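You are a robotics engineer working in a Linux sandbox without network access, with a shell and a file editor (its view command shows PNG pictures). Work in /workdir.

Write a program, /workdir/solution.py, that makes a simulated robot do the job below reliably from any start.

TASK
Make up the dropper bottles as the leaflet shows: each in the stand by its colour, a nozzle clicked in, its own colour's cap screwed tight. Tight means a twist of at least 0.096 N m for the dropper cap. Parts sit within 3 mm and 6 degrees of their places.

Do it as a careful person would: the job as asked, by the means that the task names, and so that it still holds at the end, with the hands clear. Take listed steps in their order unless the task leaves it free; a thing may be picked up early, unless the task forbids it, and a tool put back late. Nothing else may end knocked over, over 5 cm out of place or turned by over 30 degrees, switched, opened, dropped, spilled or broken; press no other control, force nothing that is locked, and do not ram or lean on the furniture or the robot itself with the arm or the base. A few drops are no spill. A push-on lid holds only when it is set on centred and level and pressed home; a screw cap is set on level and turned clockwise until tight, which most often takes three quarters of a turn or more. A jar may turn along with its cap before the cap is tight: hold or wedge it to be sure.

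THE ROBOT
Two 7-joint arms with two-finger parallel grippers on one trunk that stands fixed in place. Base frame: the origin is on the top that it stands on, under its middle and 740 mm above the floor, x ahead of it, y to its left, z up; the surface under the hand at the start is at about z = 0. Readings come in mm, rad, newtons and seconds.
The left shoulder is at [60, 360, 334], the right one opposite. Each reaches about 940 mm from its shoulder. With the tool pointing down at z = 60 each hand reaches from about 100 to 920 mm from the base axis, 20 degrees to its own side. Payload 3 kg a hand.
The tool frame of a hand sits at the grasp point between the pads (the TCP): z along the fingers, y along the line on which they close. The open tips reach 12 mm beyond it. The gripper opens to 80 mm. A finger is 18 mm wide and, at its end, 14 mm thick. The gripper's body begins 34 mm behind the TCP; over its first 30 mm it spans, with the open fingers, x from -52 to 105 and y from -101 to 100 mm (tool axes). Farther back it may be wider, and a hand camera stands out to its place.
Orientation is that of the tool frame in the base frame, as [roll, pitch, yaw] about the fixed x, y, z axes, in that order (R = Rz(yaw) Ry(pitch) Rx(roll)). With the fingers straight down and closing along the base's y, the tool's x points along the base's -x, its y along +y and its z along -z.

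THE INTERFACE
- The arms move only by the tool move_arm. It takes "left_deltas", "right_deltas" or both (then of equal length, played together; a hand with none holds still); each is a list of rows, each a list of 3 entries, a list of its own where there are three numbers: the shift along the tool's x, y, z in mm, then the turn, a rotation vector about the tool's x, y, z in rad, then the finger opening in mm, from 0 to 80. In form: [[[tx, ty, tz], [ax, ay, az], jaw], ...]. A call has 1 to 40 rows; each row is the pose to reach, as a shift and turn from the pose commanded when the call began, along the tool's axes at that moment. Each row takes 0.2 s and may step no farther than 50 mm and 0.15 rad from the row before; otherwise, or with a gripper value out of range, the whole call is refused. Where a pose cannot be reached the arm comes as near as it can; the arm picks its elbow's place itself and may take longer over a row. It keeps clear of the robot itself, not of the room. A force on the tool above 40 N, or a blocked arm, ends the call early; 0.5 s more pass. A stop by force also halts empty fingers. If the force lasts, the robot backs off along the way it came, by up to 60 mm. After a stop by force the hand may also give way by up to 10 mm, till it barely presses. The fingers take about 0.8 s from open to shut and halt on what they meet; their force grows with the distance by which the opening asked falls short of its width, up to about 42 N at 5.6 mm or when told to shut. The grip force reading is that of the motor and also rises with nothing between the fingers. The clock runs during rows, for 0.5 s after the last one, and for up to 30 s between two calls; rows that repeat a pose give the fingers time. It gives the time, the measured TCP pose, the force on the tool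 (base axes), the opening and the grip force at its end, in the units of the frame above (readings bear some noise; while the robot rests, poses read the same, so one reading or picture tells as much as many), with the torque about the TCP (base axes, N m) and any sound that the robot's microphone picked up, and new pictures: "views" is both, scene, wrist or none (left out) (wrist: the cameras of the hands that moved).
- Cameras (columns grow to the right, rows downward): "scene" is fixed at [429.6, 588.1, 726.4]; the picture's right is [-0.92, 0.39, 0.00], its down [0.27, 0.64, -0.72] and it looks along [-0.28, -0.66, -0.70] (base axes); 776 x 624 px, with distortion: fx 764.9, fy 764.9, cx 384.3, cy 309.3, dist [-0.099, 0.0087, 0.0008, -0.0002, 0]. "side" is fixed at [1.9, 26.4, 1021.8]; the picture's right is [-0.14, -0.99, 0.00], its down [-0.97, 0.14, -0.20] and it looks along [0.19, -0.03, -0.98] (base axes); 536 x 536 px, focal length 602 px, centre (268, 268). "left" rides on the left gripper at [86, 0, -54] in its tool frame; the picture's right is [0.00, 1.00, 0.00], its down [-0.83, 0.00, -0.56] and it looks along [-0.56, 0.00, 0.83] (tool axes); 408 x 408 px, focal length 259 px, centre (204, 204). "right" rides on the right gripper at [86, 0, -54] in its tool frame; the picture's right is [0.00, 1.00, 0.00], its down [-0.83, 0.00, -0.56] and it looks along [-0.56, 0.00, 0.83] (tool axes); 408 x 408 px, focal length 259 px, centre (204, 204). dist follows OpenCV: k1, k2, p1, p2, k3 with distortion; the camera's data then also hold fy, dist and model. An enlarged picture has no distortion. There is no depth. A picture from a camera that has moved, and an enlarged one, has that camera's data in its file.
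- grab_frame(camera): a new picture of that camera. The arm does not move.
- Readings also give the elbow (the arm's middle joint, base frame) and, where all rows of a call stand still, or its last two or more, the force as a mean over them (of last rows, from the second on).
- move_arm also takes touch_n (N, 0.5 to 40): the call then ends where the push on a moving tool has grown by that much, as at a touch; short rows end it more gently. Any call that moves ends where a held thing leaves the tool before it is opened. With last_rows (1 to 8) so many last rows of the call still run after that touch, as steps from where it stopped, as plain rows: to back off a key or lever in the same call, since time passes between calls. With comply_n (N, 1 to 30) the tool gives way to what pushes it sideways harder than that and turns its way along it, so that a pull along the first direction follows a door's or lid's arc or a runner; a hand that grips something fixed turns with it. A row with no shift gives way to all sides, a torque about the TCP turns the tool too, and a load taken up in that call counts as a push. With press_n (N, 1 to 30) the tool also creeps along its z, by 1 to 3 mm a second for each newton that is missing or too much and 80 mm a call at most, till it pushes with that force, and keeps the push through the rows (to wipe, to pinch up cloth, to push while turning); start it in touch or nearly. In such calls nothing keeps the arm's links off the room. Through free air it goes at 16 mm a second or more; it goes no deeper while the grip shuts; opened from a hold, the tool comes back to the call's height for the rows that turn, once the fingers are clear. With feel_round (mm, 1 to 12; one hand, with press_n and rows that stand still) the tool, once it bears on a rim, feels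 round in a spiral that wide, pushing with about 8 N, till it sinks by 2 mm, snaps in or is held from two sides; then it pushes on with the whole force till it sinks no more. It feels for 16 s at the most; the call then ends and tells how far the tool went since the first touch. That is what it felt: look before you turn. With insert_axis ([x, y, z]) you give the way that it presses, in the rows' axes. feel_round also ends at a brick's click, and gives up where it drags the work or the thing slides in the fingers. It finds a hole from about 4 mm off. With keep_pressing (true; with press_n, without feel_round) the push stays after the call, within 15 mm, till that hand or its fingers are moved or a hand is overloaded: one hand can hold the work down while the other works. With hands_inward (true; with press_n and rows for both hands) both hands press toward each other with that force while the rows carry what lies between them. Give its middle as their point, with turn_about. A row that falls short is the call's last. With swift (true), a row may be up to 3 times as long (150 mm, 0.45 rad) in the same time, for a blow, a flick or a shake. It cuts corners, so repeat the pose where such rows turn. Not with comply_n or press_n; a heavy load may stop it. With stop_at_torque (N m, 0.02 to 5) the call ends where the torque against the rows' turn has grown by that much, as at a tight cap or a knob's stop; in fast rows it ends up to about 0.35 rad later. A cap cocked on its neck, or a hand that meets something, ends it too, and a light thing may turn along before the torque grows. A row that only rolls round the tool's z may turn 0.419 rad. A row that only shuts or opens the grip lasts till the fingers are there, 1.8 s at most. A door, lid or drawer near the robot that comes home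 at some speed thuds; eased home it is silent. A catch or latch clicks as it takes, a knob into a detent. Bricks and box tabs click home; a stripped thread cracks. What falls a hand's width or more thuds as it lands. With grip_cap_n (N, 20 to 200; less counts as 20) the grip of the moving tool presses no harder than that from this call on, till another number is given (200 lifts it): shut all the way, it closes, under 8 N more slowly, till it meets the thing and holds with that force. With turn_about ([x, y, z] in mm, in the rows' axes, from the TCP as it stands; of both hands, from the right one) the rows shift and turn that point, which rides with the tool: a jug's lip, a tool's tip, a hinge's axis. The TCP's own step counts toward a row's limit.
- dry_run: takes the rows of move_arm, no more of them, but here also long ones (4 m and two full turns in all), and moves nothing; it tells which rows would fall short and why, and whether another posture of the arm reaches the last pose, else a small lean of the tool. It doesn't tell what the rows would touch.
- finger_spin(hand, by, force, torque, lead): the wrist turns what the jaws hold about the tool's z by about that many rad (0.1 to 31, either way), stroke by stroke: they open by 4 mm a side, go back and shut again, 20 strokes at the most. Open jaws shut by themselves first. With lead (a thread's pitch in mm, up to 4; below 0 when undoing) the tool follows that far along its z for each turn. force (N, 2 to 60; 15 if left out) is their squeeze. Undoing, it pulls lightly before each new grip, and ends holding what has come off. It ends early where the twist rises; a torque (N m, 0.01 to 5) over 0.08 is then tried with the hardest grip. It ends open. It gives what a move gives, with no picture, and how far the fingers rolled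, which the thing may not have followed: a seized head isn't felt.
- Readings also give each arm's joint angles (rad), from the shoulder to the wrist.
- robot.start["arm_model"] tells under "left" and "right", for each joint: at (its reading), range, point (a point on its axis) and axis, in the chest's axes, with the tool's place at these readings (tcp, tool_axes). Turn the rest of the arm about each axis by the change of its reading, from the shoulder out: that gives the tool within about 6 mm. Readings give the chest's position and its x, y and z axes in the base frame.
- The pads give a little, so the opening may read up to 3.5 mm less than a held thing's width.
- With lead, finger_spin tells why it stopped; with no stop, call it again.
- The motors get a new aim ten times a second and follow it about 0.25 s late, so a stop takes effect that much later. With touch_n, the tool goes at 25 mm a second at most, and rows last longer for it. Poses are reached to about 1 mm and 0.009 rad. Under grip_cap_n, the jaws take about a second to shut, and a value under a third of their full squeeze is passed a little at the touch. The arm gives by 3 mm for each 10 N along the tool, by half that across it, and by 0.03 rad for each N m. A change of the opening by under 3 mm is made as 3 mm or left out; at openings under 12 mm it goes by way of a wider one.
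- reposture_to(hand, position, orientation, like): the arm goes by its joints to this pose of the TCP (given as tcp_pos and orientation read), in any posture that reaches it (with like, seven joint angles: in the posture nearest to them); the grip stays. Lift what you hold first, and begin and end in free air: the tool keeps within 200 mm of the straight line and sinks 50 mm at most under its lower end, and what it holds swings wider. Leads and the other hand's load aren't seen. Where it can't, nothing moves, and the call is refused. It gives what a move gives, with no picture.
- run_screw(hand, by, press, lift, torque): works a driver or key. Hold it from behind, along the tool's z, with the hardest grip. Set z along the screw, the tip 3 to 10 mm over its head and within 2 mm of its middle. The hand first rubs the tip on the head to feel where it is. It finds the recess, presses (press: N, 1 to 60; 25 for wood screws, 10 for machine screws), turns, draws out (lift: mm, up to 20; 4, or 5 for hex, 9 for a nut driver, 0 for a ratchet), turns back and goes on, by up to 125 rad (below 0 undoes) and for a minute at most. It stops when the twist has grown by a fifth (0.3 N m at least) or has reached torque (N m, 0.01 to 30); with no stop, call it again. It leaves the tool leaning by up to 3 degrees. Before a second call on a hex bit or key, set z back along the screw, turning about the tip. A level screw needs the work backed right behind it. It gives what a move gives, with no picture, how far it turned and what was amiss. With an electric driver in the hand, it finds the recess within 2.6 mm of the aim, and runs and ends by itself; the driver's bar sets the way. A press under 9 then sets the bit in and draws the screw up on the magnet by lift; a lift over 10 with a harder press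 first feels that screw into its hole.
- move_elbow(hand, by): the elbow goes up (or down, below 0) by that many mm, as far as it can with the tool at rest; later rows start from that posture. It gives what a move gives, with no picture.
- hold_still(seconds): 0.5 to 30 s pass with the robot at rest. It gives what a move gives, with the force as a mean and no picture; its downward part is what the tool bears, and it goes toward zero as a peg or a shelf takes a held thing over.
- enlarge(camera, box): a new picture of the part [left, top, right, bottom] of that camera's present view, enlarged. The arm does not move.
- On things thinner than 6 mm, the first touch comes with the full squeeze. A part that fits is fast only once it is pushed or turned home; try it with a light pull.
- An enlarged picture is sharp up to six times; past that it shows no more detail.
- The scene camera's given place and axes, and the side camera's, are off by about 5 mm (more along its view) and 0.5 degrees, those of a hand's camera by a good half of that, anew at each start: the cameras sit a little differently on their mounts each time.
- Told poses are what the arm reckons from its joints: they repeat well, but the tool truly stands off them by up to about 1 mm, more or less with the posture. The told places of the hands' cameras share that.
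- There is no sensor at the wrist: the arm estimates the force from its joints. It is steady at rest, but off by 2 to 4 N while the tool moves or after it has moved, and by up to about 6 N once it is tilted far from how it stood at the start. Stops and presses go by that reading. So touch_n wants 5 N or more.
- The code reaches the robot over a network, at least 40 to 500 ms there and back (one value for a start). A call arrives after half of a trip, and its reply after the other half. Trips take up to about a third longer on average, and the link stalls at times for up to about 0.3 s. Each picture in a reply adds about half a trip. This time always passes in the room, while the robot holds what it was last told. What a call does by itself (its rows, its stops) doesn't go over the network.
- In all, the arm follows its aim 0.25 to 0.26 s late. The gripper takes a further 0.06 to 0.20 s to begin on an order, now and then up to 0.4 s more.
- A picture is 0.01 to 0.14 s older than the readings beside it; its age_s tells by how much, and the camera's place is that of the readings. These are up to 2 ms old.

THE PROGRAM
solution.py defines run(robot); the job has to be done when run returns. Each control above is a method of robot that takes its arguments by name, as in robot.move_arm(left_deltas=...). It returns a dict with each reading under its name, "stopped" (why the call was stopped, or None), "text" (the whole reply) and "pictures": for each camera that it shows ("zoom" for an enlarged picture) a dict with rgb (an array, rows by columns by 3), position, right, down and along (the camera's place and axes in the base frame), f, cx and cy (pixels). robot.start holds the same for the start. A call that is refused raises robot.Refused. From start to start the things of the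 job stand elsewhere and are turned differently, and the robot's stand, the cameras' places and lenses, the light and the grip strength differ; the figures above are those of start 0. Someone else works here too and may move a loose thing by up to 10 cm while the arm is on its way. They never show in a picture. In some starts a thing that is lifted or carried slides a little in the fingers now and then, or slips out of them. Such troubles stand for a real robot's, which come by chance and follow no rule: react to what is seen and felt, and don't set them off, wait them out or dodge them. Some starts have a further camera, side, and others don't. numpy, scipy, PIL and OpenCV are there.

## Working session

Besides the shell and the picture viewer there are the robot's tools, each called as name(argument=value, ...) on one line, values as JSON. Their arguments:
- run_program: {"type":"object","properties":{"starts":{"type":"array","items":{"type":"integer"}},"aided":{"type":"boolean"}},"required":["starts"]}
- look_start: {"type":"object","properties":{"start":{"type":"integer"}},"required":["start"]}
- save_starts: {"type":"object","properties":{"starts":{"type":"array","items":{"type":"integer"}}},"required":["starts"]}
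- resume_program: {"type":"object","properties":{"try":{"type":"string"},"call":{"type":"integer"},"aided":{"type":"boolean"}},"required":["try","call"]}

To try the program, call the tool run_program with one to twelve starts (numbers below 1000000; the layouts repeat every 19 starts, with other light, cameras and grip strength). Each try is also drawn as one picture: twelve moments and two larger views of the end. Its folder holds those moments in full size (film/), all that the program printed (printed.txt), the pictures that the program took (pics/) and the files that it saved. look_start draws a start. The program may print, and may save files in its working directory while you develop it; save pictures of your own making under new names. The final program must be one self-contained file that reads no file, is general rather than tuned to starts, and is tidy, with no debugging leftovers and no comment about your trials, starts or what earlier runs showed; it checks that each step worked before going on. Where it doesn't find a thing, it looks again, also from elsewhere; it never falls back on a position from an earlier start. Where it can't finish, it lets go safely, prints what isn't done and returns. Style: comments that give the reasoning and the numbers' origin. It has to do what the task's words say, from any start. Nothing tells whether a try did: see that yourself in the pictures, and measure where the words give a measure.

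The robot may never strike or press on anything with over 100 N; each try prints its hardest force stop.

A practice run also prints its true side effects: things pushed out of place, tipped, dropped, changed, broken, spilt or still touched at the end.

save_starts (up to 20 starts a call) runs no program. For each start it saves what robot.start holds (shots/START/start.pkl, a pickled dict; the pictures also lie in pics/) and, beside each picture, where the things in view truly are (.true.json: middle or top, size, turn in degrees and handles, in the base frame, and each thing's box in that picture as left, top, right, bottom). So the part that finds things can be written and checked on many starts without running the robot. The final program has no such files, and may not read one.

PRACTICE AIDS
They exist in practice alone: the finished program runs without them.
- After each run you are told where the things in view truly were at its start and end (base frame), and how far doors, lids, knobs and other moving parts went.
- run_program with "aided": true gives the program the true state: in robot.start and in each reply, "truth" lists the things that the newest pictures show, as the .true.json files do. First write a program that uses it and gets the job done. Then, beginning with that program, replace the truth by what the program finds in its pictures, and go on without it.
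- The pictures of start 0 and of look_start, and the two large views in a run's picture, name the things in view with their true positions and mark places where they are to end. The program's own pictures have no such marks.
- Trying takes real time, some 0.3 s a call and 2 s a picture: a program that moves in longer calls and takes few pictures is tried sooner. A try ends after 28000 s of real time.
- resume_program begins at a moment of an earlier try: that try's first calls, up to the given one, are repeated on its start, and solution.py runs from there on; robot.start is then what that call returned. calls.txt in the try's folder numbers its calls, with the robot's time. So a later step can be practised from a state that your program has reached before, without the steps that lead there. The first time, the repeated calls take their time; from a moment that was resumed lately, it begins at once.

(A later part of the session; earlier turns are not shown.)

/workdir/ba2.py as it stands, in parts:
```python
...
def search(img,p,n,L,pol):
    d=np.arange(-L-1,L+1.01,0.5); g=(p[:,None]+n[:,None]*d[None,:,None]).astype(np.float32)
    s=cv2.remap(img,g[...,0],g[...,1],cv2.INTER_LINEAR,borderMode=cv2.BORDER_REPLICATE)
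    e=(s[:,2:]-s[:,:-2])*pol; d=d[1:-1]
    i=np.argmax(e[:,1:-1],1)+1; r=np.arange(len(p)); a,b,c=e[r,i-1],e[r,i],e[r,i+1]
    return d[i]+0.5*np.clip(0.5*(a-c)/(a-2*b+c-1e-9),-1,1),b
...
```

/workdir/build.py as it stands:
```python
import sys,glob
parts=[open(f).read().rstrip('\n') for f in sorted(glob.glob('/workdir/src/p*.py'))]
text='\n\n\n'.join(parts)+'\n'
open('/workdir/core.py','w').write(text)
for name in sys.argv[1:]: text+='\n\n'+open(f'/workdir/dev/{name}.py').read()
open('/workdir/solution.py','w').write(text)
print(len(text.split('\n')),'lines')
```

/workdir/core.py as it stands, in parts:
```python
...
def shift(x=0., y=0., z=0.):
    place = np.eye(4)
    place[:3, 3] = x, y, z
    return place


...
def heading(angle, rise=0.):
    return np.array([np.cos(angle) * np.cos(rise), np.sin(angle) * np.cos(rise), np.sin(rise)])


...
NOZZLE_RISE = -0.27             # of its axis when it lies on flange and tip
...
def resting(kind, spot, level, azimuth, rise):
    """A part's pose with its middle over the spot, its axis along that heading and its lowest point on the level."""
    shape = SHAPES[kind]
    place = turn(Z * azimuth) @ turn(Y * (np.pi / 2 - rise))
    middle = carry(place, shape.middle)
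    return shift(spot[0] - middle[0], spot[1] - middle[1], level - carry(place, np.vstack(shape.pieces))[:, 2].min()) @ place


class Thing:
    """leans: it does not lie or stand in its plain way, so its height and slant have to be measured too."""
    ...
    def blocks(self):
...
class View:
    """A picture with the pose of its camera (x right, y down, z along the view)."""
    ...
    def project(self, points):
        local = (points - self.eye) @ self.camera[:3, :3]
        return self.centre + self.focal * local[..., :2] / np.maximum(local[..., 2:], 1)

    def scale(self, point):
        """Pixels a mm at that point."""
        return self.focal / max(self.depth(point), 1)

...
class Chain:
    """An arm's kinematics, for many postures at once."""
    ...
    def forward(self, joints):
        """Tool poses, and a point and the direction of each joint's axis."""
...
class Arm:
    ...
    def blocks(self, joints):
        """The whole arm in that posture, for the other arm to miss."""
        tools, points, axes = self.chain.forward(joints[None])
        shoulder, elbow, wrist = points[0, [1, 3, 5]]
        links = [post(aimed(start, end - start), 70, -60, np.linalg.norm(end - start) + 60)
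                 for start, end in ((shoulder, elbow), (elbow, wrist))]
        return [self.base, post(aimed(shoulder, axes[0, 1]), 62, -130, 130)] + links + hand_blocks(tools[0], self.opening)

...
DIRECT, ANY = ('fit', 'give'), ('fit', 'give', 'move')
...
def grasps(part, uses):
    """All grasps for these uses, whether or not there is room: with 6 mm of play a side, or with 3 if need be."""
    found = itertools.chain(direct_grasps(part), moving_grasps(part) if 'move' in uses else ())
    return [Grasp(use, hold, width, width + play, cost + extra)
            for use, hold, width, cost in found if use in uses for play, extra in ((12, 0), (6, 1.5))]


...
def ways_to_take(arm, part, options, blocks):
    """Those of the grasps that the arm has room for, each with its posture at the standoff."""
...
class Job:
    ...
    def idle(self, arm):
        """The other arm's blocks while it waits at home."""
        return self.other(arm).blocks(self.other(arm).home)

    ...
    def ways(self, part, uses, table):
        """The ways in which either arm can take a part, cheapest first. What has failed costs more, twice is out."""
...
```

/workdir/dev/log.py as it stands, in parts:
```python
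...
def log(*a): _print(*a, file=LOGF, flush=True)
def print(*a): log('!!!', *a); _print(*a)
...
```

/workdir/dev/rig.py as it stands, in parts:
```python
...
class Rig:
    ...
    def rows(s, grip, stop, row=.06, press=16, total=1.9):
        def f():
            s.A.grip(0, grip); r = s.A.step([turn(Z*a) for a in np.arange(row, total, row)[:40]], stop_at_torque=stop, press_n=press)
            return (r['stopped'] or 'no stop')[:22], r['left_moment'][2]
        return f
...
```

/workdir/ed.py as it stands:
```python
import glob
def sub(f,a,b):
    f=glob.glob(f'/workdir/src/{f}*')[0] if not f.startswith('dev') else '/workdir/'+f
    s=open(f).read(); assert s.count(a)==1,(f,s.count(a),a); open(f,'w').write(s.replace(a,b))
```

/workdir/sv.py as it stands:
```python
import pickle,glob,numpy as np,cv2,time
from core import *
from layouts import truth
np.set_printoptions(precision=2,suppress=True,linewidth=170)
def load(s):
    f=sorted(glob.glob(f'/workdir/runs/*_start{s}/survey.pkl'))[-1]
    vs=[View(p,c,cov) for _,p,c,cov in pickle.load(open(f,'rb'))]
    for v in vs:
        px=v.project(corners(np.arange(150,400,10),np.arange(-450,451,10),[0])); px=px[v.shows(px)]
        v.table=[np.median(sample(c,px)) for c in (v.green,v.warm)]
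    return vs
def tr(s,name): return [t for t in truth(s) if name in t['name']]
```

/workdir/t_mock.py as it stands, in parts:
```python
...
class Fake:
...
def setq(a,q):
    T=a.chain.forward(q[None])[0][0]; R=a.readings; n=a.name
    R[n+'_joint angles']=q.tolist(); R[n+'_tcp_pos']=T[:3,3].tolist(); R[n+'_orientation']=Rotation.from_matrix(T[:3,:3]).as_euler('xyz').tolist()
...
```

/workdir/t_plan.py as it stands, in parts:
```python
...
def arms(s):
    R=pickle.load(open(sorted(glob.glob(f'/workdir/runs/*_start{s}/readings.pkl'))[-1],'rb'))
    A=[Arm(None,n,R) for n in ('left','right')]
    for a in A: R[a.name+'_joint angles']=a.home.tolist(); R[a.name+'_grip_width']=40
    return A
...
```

View /workdir/v/m.jpg

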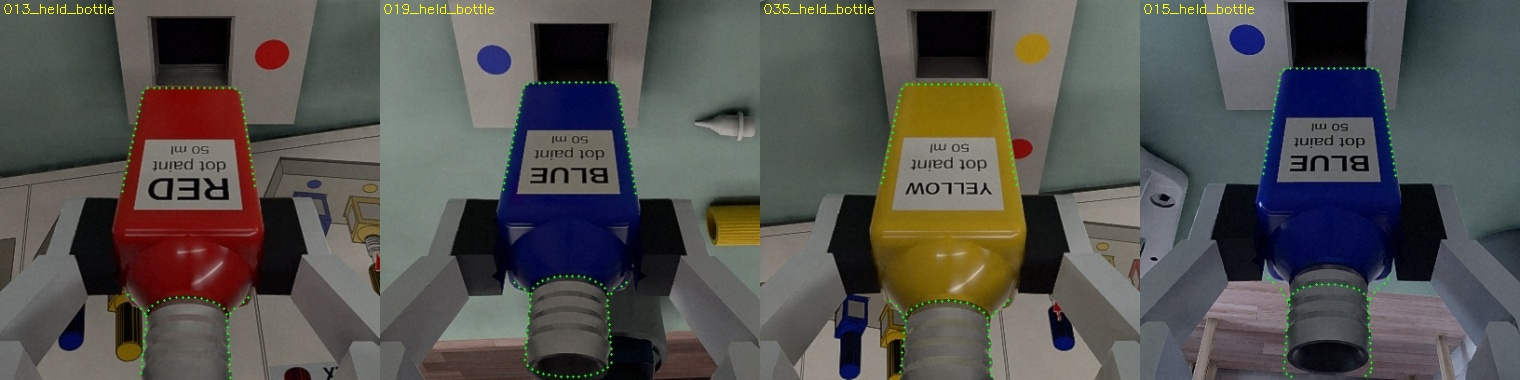

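```bash
cd /workdir && python - <<'EOF'
import re,glob,numpy as np
for f in sorted(glob.glob('runs/03[27]*/log.txt')):
    on=False
    for l in open(f):
        if l.startswith('PRESS'): on=True; rows=[]; snap=''
        elif on and l.startswith('   ->'):
            on=False; print(f[5:16],l.split()[1][0],' '.join(rows[2:]))
        elif on and 'move_arm' in l:
            p=np.array(re.search(r'p=\[(.*?)\]',l)[1].split(','),float); F=np.array(re.search(r'F=\[(.*?)\]',l)[1].split(','),float)
            rows.append(f"{p[2]-95.8:.0f}/{F[2]:.0f}{'S' if 'snap' in l else ''}")
EOF
cat > t_map.py <<'EOF'
from t_mock import *
def world(n=1):
    J=Job(Fake(n)); T=pickle.load(open(f'v/world{n}.pkl','rb')); J.table=T
    for a in J.arms: setq(a,a.home)
    return J
if __name__=='__main__':
    J=world(1); T=J.table; T.parts=[]; T.stand.place=shift(380,-100); T.holder=None
    for kind,rise in (('bottle',np.pi/2),('bottle',0),('cap',0),('nozzle',NOZZLE_RISE)):
        if sys.argv[1:] and f'{kind}{rise:.0f}' not in sys.argv[1:]: continue
        print(kind,rise)
        for r in (120,135,160,200,250):
            row=''
            for a in (-120,-90,-60,-30,0,30,45,60,90):
                spot=np.array([60,360])+r*heading(np.radians(a))[:2]; row+=f' {a}:'
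                for az in (np.arange(4)*np.pi/8 if rise>1 else np.arange(4)*np.pi/4):
                    w=J.ways(Thing(kind,resting(kind,spot,0,az,rise),'red'),ANY,T)
                    row+=w[0].arm.name[0] if w else '.'
            print(r,row,flush=True)
EOF
time python t_map.py; python -c "
from t_map import *
J=world(); print(J.arms[0].chain.low,J.arms[0].chain.high)"
```

```text
032_start1/ T 9/2 8/4 7/8 7/11 6/15 5/19 4/21 2/19S 1/23 1/5
032_start1/ T 8/3 7/4 6/7 6/12 5/14 4/19 4/20 4/26 0/24S 0/6
032_start1/ T 8/3 8/5 7/8 6/11 6/16 5/19 4/23 3/24 0/21 0/27 0/8
032_start2/ T 9/2 8/4 7/7 6/13 6/14 5/14 4/20 1/18S 1/19 0/24 0/5
032_start2/ T 9/3 8/4 7/6 7/10 6/15 5/16 4/20 3/22 1/20 1/25 0/7
032_start2/ T 8/2 7/3 6/8 6/10 5/12 4/16 4/17 1/18S 1/22 1/5
032_start6/ T 9/-0 8/2 7/6 6/9 4/12 4/13 2/15 0/16S 0/21 0/3
032_start6/ T 8/2 8/4 7/7 6/10 5/13 5/14 3/18 1/16S 0/18 0/21 0/27 0/8
032_start6/ T 9/-0 8/1 8/6 7/10 6/13 5/16 4/20 4/23 1/22S 1/6
032_start9/ T 9/1 8/3 7/5 7/8 6/11 6/13 5/17 2/17 1/17S 1/23 1/7
032_start9/ T 8/4 8/6 7/10 6/11 5/17 4/19 4/21 2/20S 1/22 1/7
032_start9/ T 9/1 8/3 7/8 7/10 5/14 5/17 4/20 2/20S 2/22 2/8
037_start12 T 9/-1 7/2 7/5 7/8 6/12 6/14 5/16 4/18 3/20 1/20 -0/23S 0/7
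037_start12 T 8/-1 8/2 7/6 6/9 6/12 5/15 4/17 4/19 1/16S 0/19 0/23 0/7
037_start12 T 8/0 8/4 7/6 6/7 6/12 5/14 4/15 4/18 0/16S 0/20 0/6
037_start13 T 8/0 8/4 7/6 6/10 6/12 5/17 5/21 4/22 2/23 2/6
037_start13 T 14/0 12/4 12/7 12/10 11/13 10/15 8/15 7/19 6/20 4/20S 4/24 4/7
037_start13 T 8/-0 7/2 6/5 6/10 5/13 4/15 2/15 1/17 1/22 1/4
037_start14 T 9/3 8/4 8/8 8/13 7/14 6/18 5/22 4/22 2/23 2/5
037_start14 T 10/3 9/6 8/10 8/12 7/15 6/17 6/19 3/18S 3/21 2/25 1/7
037_start14 F 10/4 10/8 10/14 8/14 8/16 7/21 7/24 7/31 7/36 7/10
037_start14 F 11/7 11/10 10/12 10/15 9/21 9/27 9/32 9/36 9/9
037_start14 T -1/24 -1/30 0/12
037_start17 T 10/3 9/5 8/8 8/13 7/14 6/17 5/20 4/22 1/20 1/24 1/8
037_start17 T 9/3 8/5 8/8 7/12 6/14 5/16 4/19 2/19 1/20 1/7
037_start17 T 10/3 8/5 8/8 7/11 6/14 5/15 4/19 2/18S 1/19 1/27 1/8
bottle 1.5707963267948966
120  -120:.... -90:.... -60:.rrr -30:rrrr 0:r..r 30:.... 45:.... 60:.... 90:....
135  -120:.... -90:..r. -60:rrrr -30:rrrr 0:r.rr 30:.... 45:.... 60:.... 90:....
160  -120:.... -90:r.r. -60:rrrr -30:rrrr 0:r.rr 30:...r 45:..l. 60:.... 90:l...
200  -120:lll. -90:rr.r -60:rrrr -30:rrrr 0:rrrr 30:llrl 45:llll 60:llll 90:llll
250  -120:l..l -90:.rr. -60:rrrr -30:rrrr 0:rrrr 30:rlll 45:llll 60:llll 90:llll
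bottle 0
120  -120:.... -90:.... -60:..rr -30:...r 0:.... 30:.... 45:.... 60:.... 90:....
135  -120:.... -90:.... -60:..rr -30:r..r 0:r..r 30:.... 45:.... 60:.... 90:....
160  -120:.... -90:.... -60:..rr -30:r.rr 0:r..r 30:.... 45:.... 60:.... 90:....
200  -120:.... -90:r.r. -60:rrrr -30:rrrr 0:rrrr 30:...r 45:.... 60:.... 90:....
250  -120:l... -90:.... -60:rrrr -30:rrrr 0:rrrr 30:llr. 45:lll. 60:lll. 90:.lll
cap 0
120  -120:.... -90:.... -60:.r.r -30:...r 0:.... 30:.... 45:.... 60:.... 90:....
135  -120:.... -90:...r -60:rrrr -30:rrrr 0:r.rr 30:.... 45:.... 60:.... 90:....
160  -120:.... -90:.... -60:rrrr -30:rrrr 0:rrrr 30:.... 45:.... 60:.... 90:....
200  -120:.... -90:r.r. -60:rrrr -30:rrrr 0:rrrr 30:...r 45:.... 60:.... 90:....
250  -120:l.l. -90:.... -60:rrrr -30:rrrr 0:rrrr 30:llrl 45:llll 60:llll 90:llll
nozzle -0.27
120  -120:.... -90:.... -60:.rrr -30:.... 0:...r 30:.... 45:.... 60:.... 90:....
135  -120:.... -90:.... -60:rrrr -30:.rrr 0:rrrr 30:.... 45:.... 60:.... 90:....
160  -120:.... -90:..r. -60:rrrr -30:rrrr 0:rrrr 30:.... 45:.... 60:.... 90:....
200  -120:.... -90:rrrr -60:rrrr -30:rrrr 0:rrrr 30:r.rr 45:.... 60:.... 90:....
250  -120:l.l. -90:r.r. -60:rrrr -30:rrrr 0:rrrr 30:llll 45:llll 60:llll 90:llll
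[-2.86 -1.73 -2.86  0.1  -2.86 -0.58 -3.65] [2.86 1.73 2.86 3.04 2.86 3.12 2.08]
real	2m1.359s
user	1m54.284s
sys	0m6.113s
```

```bash
cd /workdir && cat > /tmp/e.py <<'EOF'
from ed import sub
sub('p6', "np.arange(-3, 4) * 0.25 if kind == 'bottle'", "np.arange(-5, 6) * 0.25 if kind == 'bottle'")
EOF
PYTHONPATH=. python /tmp/e.py; python build.py log; python t_map.py bottle2
cat > /tmp/t.py <<'EOF'
from t_map import *
_solve=Chain.solve
W=[0]
def solve(self,goals,seeds=None):
    if seeds is None and W[0]:
        goals=np.asarray(goals)
        wrist = goals[:, :2, 3] - 200 * goals[:, :2, 2] - self.points[0, :2]
        j=np.tile([0,0.1,0,2.7,W[0],0.,0],(len(goals),1)); j[:,0]=np.arctan2(wrist[:, 1], wrist[:, 0]) * np.sign(self.axes[0, 2])
        T=self.forward(j)[0]; d=np.einsum('nji,njk->nik',T[:,:3,:3],goals[:,:3,:3]); mid=(self.low[6]+self.high[6])/2
        j[:,6]=(self.sense*np.arctan2(d[:,1,0]-d[:,0,1],d[:,0,0]+d[:,1,1])-mid+np.pi)%(2*np.pi)+mid-np.pi
        j,ok=_solve(self,goals,j); return _solve(self,goals,j)
    return _solve(self,goals,seeds)
J=world(1); T=J.table; T.parts=[]; T.stand.place=shift(380,-100); T.holder=None; Chain.solve=solve; L=J.arms[0]
for kind,rise in (('bottle',np.pi/2),('bottle',0),('cap',0)):
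    print(kind,rise)
    for r in (120,135,160,200):
        row=''
        for a in (-30,0,30,45,60,90):
            spot=np.array([60,360])+r*heading(np.radians(a))[:2]; row+=f' {a}:'
            for az in (np.arange(4)*np.pi/8 if rise>1 else np.arange(4)*np.pi/4):
                p=Thing(kind,resting(kind,spot,0,az,rise),'red'); ws=[]
                for W[0] in (2.2,-2.2): ws+=ways_to_take(L,p,grasps(p,ANY),T.blocks()+J.idle(L)+[L.base])
                row+='f' if ws else '.'
                if ws and a==45 and az==0: w=min(ws,key=first); ex=(round(w.cost,1),w.joints,(p.place@w.grasp.hold)[:3,2])
        print(r,row,locals().get('ex'),flush=True); ex=None
EOF
PYTHONPATH=. python /tmp/t.py
```

```text
2006 lines
bottle 1.5707963267948966
120  -120:.ll. -90:.rr. -60:lrrr -30:rrrr 0:rlrr 30:llll 45:llll 60:llll 90:llll
135  -120:.ll. -90:.rr. -60:rrrr -30:rrrr 0:rlrr 30:lllr 45:llll 60:llll 90:llll
160  -120:lll. -90:r.rr -60:rrrr -30:rrrr 0:rrrr 30:l.lr 45:llll 60:llll 90:llll
200  -120:llll -90:rr.r -60:rrrr -30:rrrr 0:rrrr 30:llrl 45:llll 60:llll 90:llll
250  -120:l.ll -90:rrr. -60:rrrr -30:rrrr 0:rrrr 30:rlll 45:llll 60:llll 90:llllTraceback (most recent call last):
  File "/tmp/t.py", line 1, in <module>
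    from t_map import *
  File "/workdir/t_map.py", line 1, in <module>
    from t_mock import *
  File "/workdir/t_mock.py", line 1, in <module>
    from sv import *
  File "/workdir/sv.py", line 1, in <module>
    import pickle,glob,numpy as np,cv2,time
ModuleNotFoundError: No module named 'cv2'
```

```bash
cd /workdir && PYTHONPATH=.:$PYTHONPATH python /tmp/t.py
```

```text
bottle 1.5707963267948966
120  -30:ffff 0:ffff 30:ffff 45:ffff 60:ffff 90:ffff (np.float64(8.6), array([-1.32,  0.41, -0.01,  2.56,  0.23,  1.42,  0.04]), array([-0.  , -0.95, -0.32]))
135  -30:ffff 0:.fff 30:ffff 45:ffff 60:ffff 90:ffff (np.float64(7.3), array([-1.3 ,  0.43, -0.01,  2.52,  0.25,  1.44,  0.05]), array([-0.  , -0.95, -0.32]))
160  -30:ffff 0:ffff 30:f.ff 45:ffff 60:ffff 90:ffff (np.float64(6.4), array([-1.28,  0.46, -0.01,  2.45,  0.27,  1.48,  0.06]), array([-0.  , -0.95, -0.32]))
200  -30:ffff 0:ffff 30:ffff 45:ffff 60:ffff 90:ffff (np.float64(5.1), array([-1.2 ,  0.26, -0.01,  2.54,  0.32,  1.32,  0.12]), array([-0.  , -0.84, -0.54]))
bottle 0
120  -30:.... 0:.... 30:.... 45:.... 60:.... 90:.... None
135  -30:.... 0:.... 30:.... 45:.... 60:.... 90:.... None
160  -30:.... 0:.... 30:.... 45:.... 60:.... 90:.... None
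200  -30:.ff. 0:..f. 30:...f 45:...f 60:f..f 90:f... None
cap 0
120  -30:.... 0:.... 30:.... 45:.... 60:.... 90:.... None
135  -30:.... 0:.... 30:.... 45:.... 60:.... 90:.... None
160  -30:.... 0:.... 30:.... 45:.... 60:.... 90:.... None
200  -30:ffff 0:f.f. 30:.f.f 45:.f.f 60:ffff 90:f.f. None
```

```bash
cd /workdir && cat >> sv.py <<'EOF'
def views_of(f):
    vs,stage,dots=pickle.load(open(f,'rb')); out=[]
    for png,focal,centre,camera,covers,table in vs:
        v=View(dict(rgb=cv2.imdecode(png,1),f=focal,cx=centre[0]+.5,cy=centre[1]+.5),camera,(),table); v.covers=covers; out.append(v)
    return out,stage,dots
def crops(vs,p,r,f=lambda v:v.rgb[...,::-1],size=200):
    ims=[]
    for v in vs:
        c=v.project(np.array(p,float)); h=r*v.scale(np.array(p,float)); M=np.array([[size/2/h,0,0],[0,size/2/h,0]]); M[:,2]=size/2-c*size/2/h
        im=f(v)
        if im.ndim==2: im=cv2.merge([(np.clip(im,0,1)*255).astype(np.uint8)]*3)
        ims.append(cv2.warpAffine(np.ascontiguousarray(im),M,(size,size)))
    return np.hstack(ims)
EOF
ls runs/037_start14/survey*; python - <<'EOF'
from sv import *
vs,stage,dots=views_of('runs/037_start14/survey3.pkl'); print(len(vs),stage,dots)
p=(253,-8,32)
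cv2.imwrite('v/m.jpg',np.vstack([crops(vs,p,70,size=190),crops(vs,p,70,lambda v:(v.light-np.median(v.light))/1.5+.5,190)]))
EOF
```

```text
runs/037_start14/survey1.pkl
runs/037_start14/survey10.pkl
runs/037_start14/survey11.pkl
runs/037_start14/survey2.pkl
runs/037_start14/survey3.pkl
runs/037_start14/survey4.pkl
runs/037_start14/survey5.pkl
runs/037_start14/survey6.pkl
runs/037_start14/survey7.pkl
runs/037_start14/survey8.pkl
runs/037_start14/survey9.pkl
8 {'red': 1, 'yellow': 2, 'blue': 2} ('red', 'yellow', 'blue')
```

View /workdir/v/m.jpg

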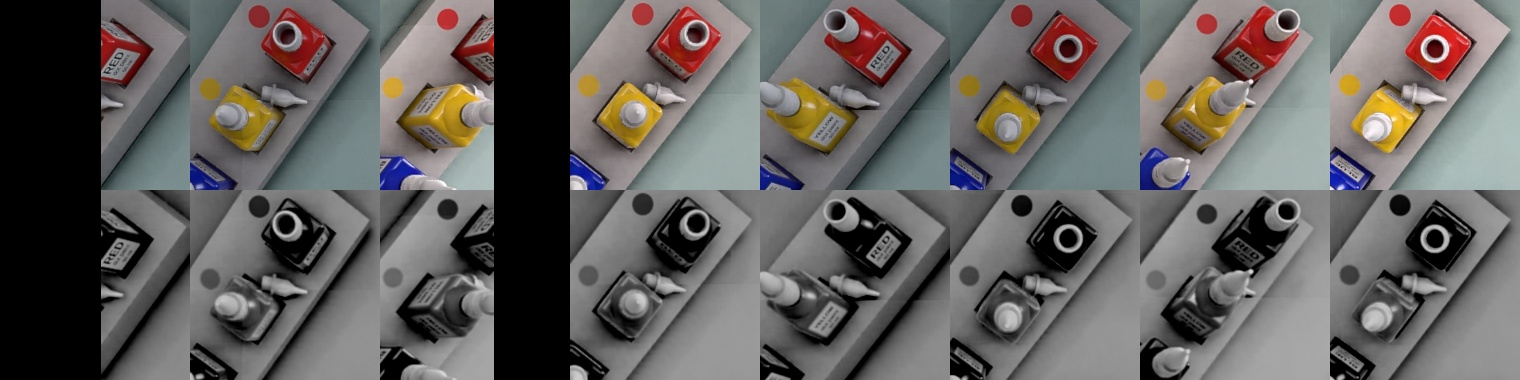

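```bash
cd /workdir && wc -l src/*.py && cat src/p0_head.py src/p1_geom.py src/p2_shapes.py
```

```text
   24 src/p0_head.py
   95 src/p1_geom.py
  104 src/p2_shapes.py
  310 src/p3_vision.py
  322 src/p4_arm.py
  272 src/p5_find.py
  248 src/p6_plan.py
  519 src/p7_job.py
 1894 total
"""Make up three dropper bottles: bottles into the stand, nozzles clicked in, caps screwed tight.

Lengths are in mm, angles in rad, forces in N. A pose is a 4 x 4 matrix in the base frame.
"""
import copy
import itertools
from collections import Counter, namedtuple

import cv2
import numpy as np
from scipy.optimize import least_squares
from scipy.spatial.transform import Rotation


class Trouble(Exception):
    """A step did not work; the caller may look again and retry."""


class Changed(Trouble):
    """The plan will not do, but nothing on the table has been disturbed."""


def first(entry):
    return entry[0]
# ---------------------------------------------------------------- geometry

X, Y, Z = np.eye(3)


def unit(vector):
    return vector / np.linalg.norm(vector)


def shift(x=0., y=0., z=0.):
    place = np.eye(4)
    place[:3, 3] = x, y, z
    return place


def turn(vector):
    place = np.eye(4)
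    place[:3, :3] = Rotation.from_rotvec(vector).as_matrix()
    return place


def aimed(position, z, x=None):
    """The pose at position with its z along z and its x as near to x as can be."""
    z = unit(np.asarray(z, float))
    x = np.asarray(x if x is not None else X if abs(z[0]) < 0.8 else Y, float)
    x = unit(x - z * (x @ z))
    place = shift(*position)
    place[:3, :3] = np.c_[x, np.cross(z, x), z]
    return place


def heading(angle, rise=0.):
    return np.array([np.cos(angle) * np.cos(rise), np.sin(angle) * np.cos(rise), np.sin(rise)])


def inverse(place):
    return np.linalg.inv(place)


def carry(place, points):
    return np.asarray(points, float) @ place[:3, :3].T + place[:3, 3]


def rotation_of(place):
    return Rotation.from_matrix(place[..., :3, :3]).as_rotvec()


def apart(one, other):
    """Distance and angle between two poses."""
    step = inverse(one) @ other
    return np.linalg.norm(step[:3, 3]), np.linalg.norm(rotation_of(step))


def angle_between(one, other):
    return np.arccos(np.clip(unit(one) @ unit(other), -1, 1))


def between(one, other, share):
    """The pose at that share of the straight way from one pose to the other."""
    step = inverse(one) @ other
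    return one @ shift(*step[:3, 3] * share) @ turn(rotation_of(step) * share)


def ring(radius, z, half=None):
    """A circle round the z axis or, with half, an oblong with corners of that radius."""
    angles = (np.arange(48) + 0.5) * np.pi / 24
    flat = np.c_[np.cos(angles), np.sin(angles)]
    corner = 0 if half is None else np.sign(flat) * (np.asarray(half) - radius)
    return np.c_[radius * flat + corner, np.full(48, z)]


def lathe(*profile):
    return np.vstack([ring(*section) for section in profile])


def corners(xs, ys, zs):
    return np.array(list(itertools.product(xs, ys, zs)), float)


class Block:
    """A box that the hands must miss; round its upright edges fully and it is a cylinder."""

    def __init__(self, place, half, rounding=0.):
        self.place, self.half, self.rounding = place, np.array(half, float), rounding

    def distance(self, points):
        out = np.abs((points - self.place[:3, 3]) @ self.place[:3, :3]) - self.half
        x, y = out[..., 0] + self.rounding, out[..., 1] + self.rounding
        side = np.hypot(np.maximum(x, 0), np.maximum(y, 0)) + np.minimum(np.maximum(x, y), 0) - self.rounding
        end = out[..., 2]
        return np.hypot(np.maximum(side, 0), np.maximum(end, 0)) + np.minimum(np.maximum(side, end), 0)


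def post(place, radius, low, high):
    return Block(place @ shift(z=(low + high) / 2), (radius, radius, (high - low) / 2), radius)
# ---------------------------------------------------------------- the things of the job
# All sizes were measured by fitting outlines to enlarged pictures of the parts.

COLOURS = ('red', 'yellow', 'blue')

# Nozzle: origin in the flange's underside, z toward the tip.
PLUG_RADIUS, PLUG_LENGTH, FLANGE_RADIUS, FLANGE_HEIGHT, NOZZLE_RADIUS, NOZZLE_TIP = 5.85, 7., 8.35, 2., 6.05, 26.
NOZZLE_RISE = -0.27             # of its axis when it lies on flange and tip
# Cap: origin in the middle, z toward the closed end.
CAP_RADIUS, CAP_HALF, CAP_BORE = 13., 21.5, 9.
# Bottle: origin in the middle of its foot. Its wall is clear, so what shows is the paint within.
BOTTLE_HALF, PAINT_HALF, BOTTLE_HEIGHT, NECK_RADIUS = 17., 16.25, 77.9, 8.55
# Stand: origin under its middle, x along the row of pockets, y from the dots to the pockets.
STAND_HALF, STAND_HEIGHT, PITCH, DOT_Y, POCKET_Y, POCKET_FLOOR = (105., 43.), 26., 64., -28., 9., 3.9
# Nozzle holder: origin under its middle, x along its three holes.
HOLDER_HALF, HOLDER_HEIGHT, HOLE_PITCH = (67.5, 25.), 16., 45.
# Leaflet: an A3 sheet that leans back; origin in the middle of its lower edge, x away from the robot.
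LEAFLET_HALF, LEAFLET_LENGTH, LEAFLET_LEAN = 210., 297., 0.52


class Shape:
    """A solid as convex pieces. Marks are convex too, but lie on it in plain view."""

    def __init__(self, pieces, marks=()):
        self.pieces, self.marks = list(pieces), list(marks)
        points = np.vstack(self.pieces + self.marks)
        self.middle = (points.min(0) + points.max(0)) / 2
        self.radius = np.linalg.norm(points - self.middle, axis=1).max()


NOZZLE = Shape([lathe((PLUG_RADIUS - 1, -PLUG_LENGTH), (PLUG_RADIUS, 1.2 - PLUG_LENGTH), (PLUG_RADIUS, 0)),
                lathe((FLANGE_RADIUS, 0), (FLANGE_RADIUS, FLANGE_HEIGHT)),
                lathe((NOZZLE_RADIUS, FLANGE_HEIGHT), (NOZZLE_RADIUS, 11), (2.45, 17)),
                lathe((2.45, 17), (1.35, NOZZLE_TIP))])
CAP = Shape([lathe((CAP_RADIUS - 0.5, -CAP_HALF), (CAP_RADIUS, 0.5 - CAP_HALF), (CAP_RADIUS, CAP_HALF - 1.6),
                   (CAP_RADIUS - 0.5, CAP_HALF - 0.5), (CAP_RADIUS - 1.6, CAP_HALF))])
NECK = Shape([], [lathe((NECK_RADIUS, 65.5), (NECK_RADIUS, BOTTLE_HEIGHT))])
BOTTLE = Shape([lathe((0.2, 0, PAINT_HALF - 3.3), (3.1, 3.3, PAINT_HALF), (3.1, 54.2, PAINT_HALF),
                      (0.7, 56.6, PAINT_HALF - 2.4)),
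                lathe((15.8, 56.6), (NECK_RADIUS, 65.5))], NECK.marks)
STAND = Shape([lathe((1, 0, STAND_HALF), (1, STAND_HEIGHT, STAND_HALF))],
              [ring(7.5, STAND_HEIGHT) + (k * PITCH, DOT_Y, 0) for k in (-1, 0, 1)])
HOLDER = Shape([lathe((0.5, 0, HOLDER_HALF), (0.5, HOLDER_HEIGHT, HOLDER_HALF))])
LEAFLET = Shape([carry(turn(Y * LEAFLET_LEAN), corners([0], (-LEAFLET_HALF, LEAFLET_HALF), (0, LEAFLET_LENGTH)) - (4, 0, 0))])
SHAPES = {'nozzle': NOZZLE, 'cap': CAP, 'bottle': BOTTLE, 'stand': STAND, 'holder': HOLDER, 'leaflet': LEAFLET}


def resting(kind, spot, level, azimuth, rise):
    """A part's pose with its middle over the spot, its axis along that heading and its lowest point on the level."""
    shape = SHAPES[kind]
    place = turn(Z * azimuth) @ turn(Y * (np.pi / 2 - rise))
    middle = carry(place, shape.middle)
    return shift(spot[0] - middle[0], spot[1] - middle[1], level - carry(place, np.vstack(shape.pieces))[:, 2].min()) @ place


class Thing:
    """leans: it does not lie or stand in its plain way, so its height and slant have to be measured too."""

    def __init__(self, kind, place, colour=None, leans=False):
        self.kind, self.place, self.colour, self.leans, self.shape = kind, place, colour, leans, SHAPES[kind]

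    def __str__(self):
        return f'{self.colour} {self.kind}' if self.colour else self.kind

    def at(self, place):
        return Thing(self.kind, place, self.colour)

    def laid_flat(self):
        return self.at(resting(self.kind, self.middle, 0, self.azimuth, NOZZLE_RISE if self.kind == 'nozzle' else 0))

    @property
    def middle(self):
        return carry(self.place, self.shape.middle)

    @property
    def axis(self):
        return self.place[:3, 2]

    @property
    def azimuth(self):
        return np.arctan2(self.axis[1], self.axis[0])

    @property
    def lowest(self):
        return carry(self.place, np.vstack(self.shape.pieces))[:, 2].min()

    def blocks(self):
        place = self.place
        if self.kind == 'nozzle':
            return [post(place, NOZZLE_RADIUS, -PLUG_LENGTH, 14), post(place, FLANGE_RADIUS, 0, FLANGE_HEIGHT),
                    post(place, 3, 14, NOZZLE_TIP)]
        if self.kind == 'cap':
            return [post(place, CAP_RADIUS, -CAP_HALF, CAP_HALF)]
        if self.kind == 'bottle':
            return [Block(place @ shift(z=29), (BOTTLE_HALF, BOTTLE_HALF, 29), 4), post(place, 9, 58, BOTTLE_HEIGHT)]
        if self.kind == 'leaflet':      # the sheet, a little steeper to be safe, and its foot behind it
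            return [Block(place @ turn(Y * (LEAFLET_LEAN - 0.03)) @ shift(55, 0, 150), (60, LEAFLET_HALF + 2, 155)),
                    Block(place @ shift(95), (100, LEAFLET_HALF + 2, 3))]
        half, height = (STAND_HALF, STAND_HEIGHT) if self.kind == 'stand' else (HOLDER_HALF, HOLDER_HEIGHT)
        return [Block(place @ shift(z=height / 2), (*half, height / 2))]


def blocks_of(things):
    return [block for thing in things for block in thing.blocks()]
```

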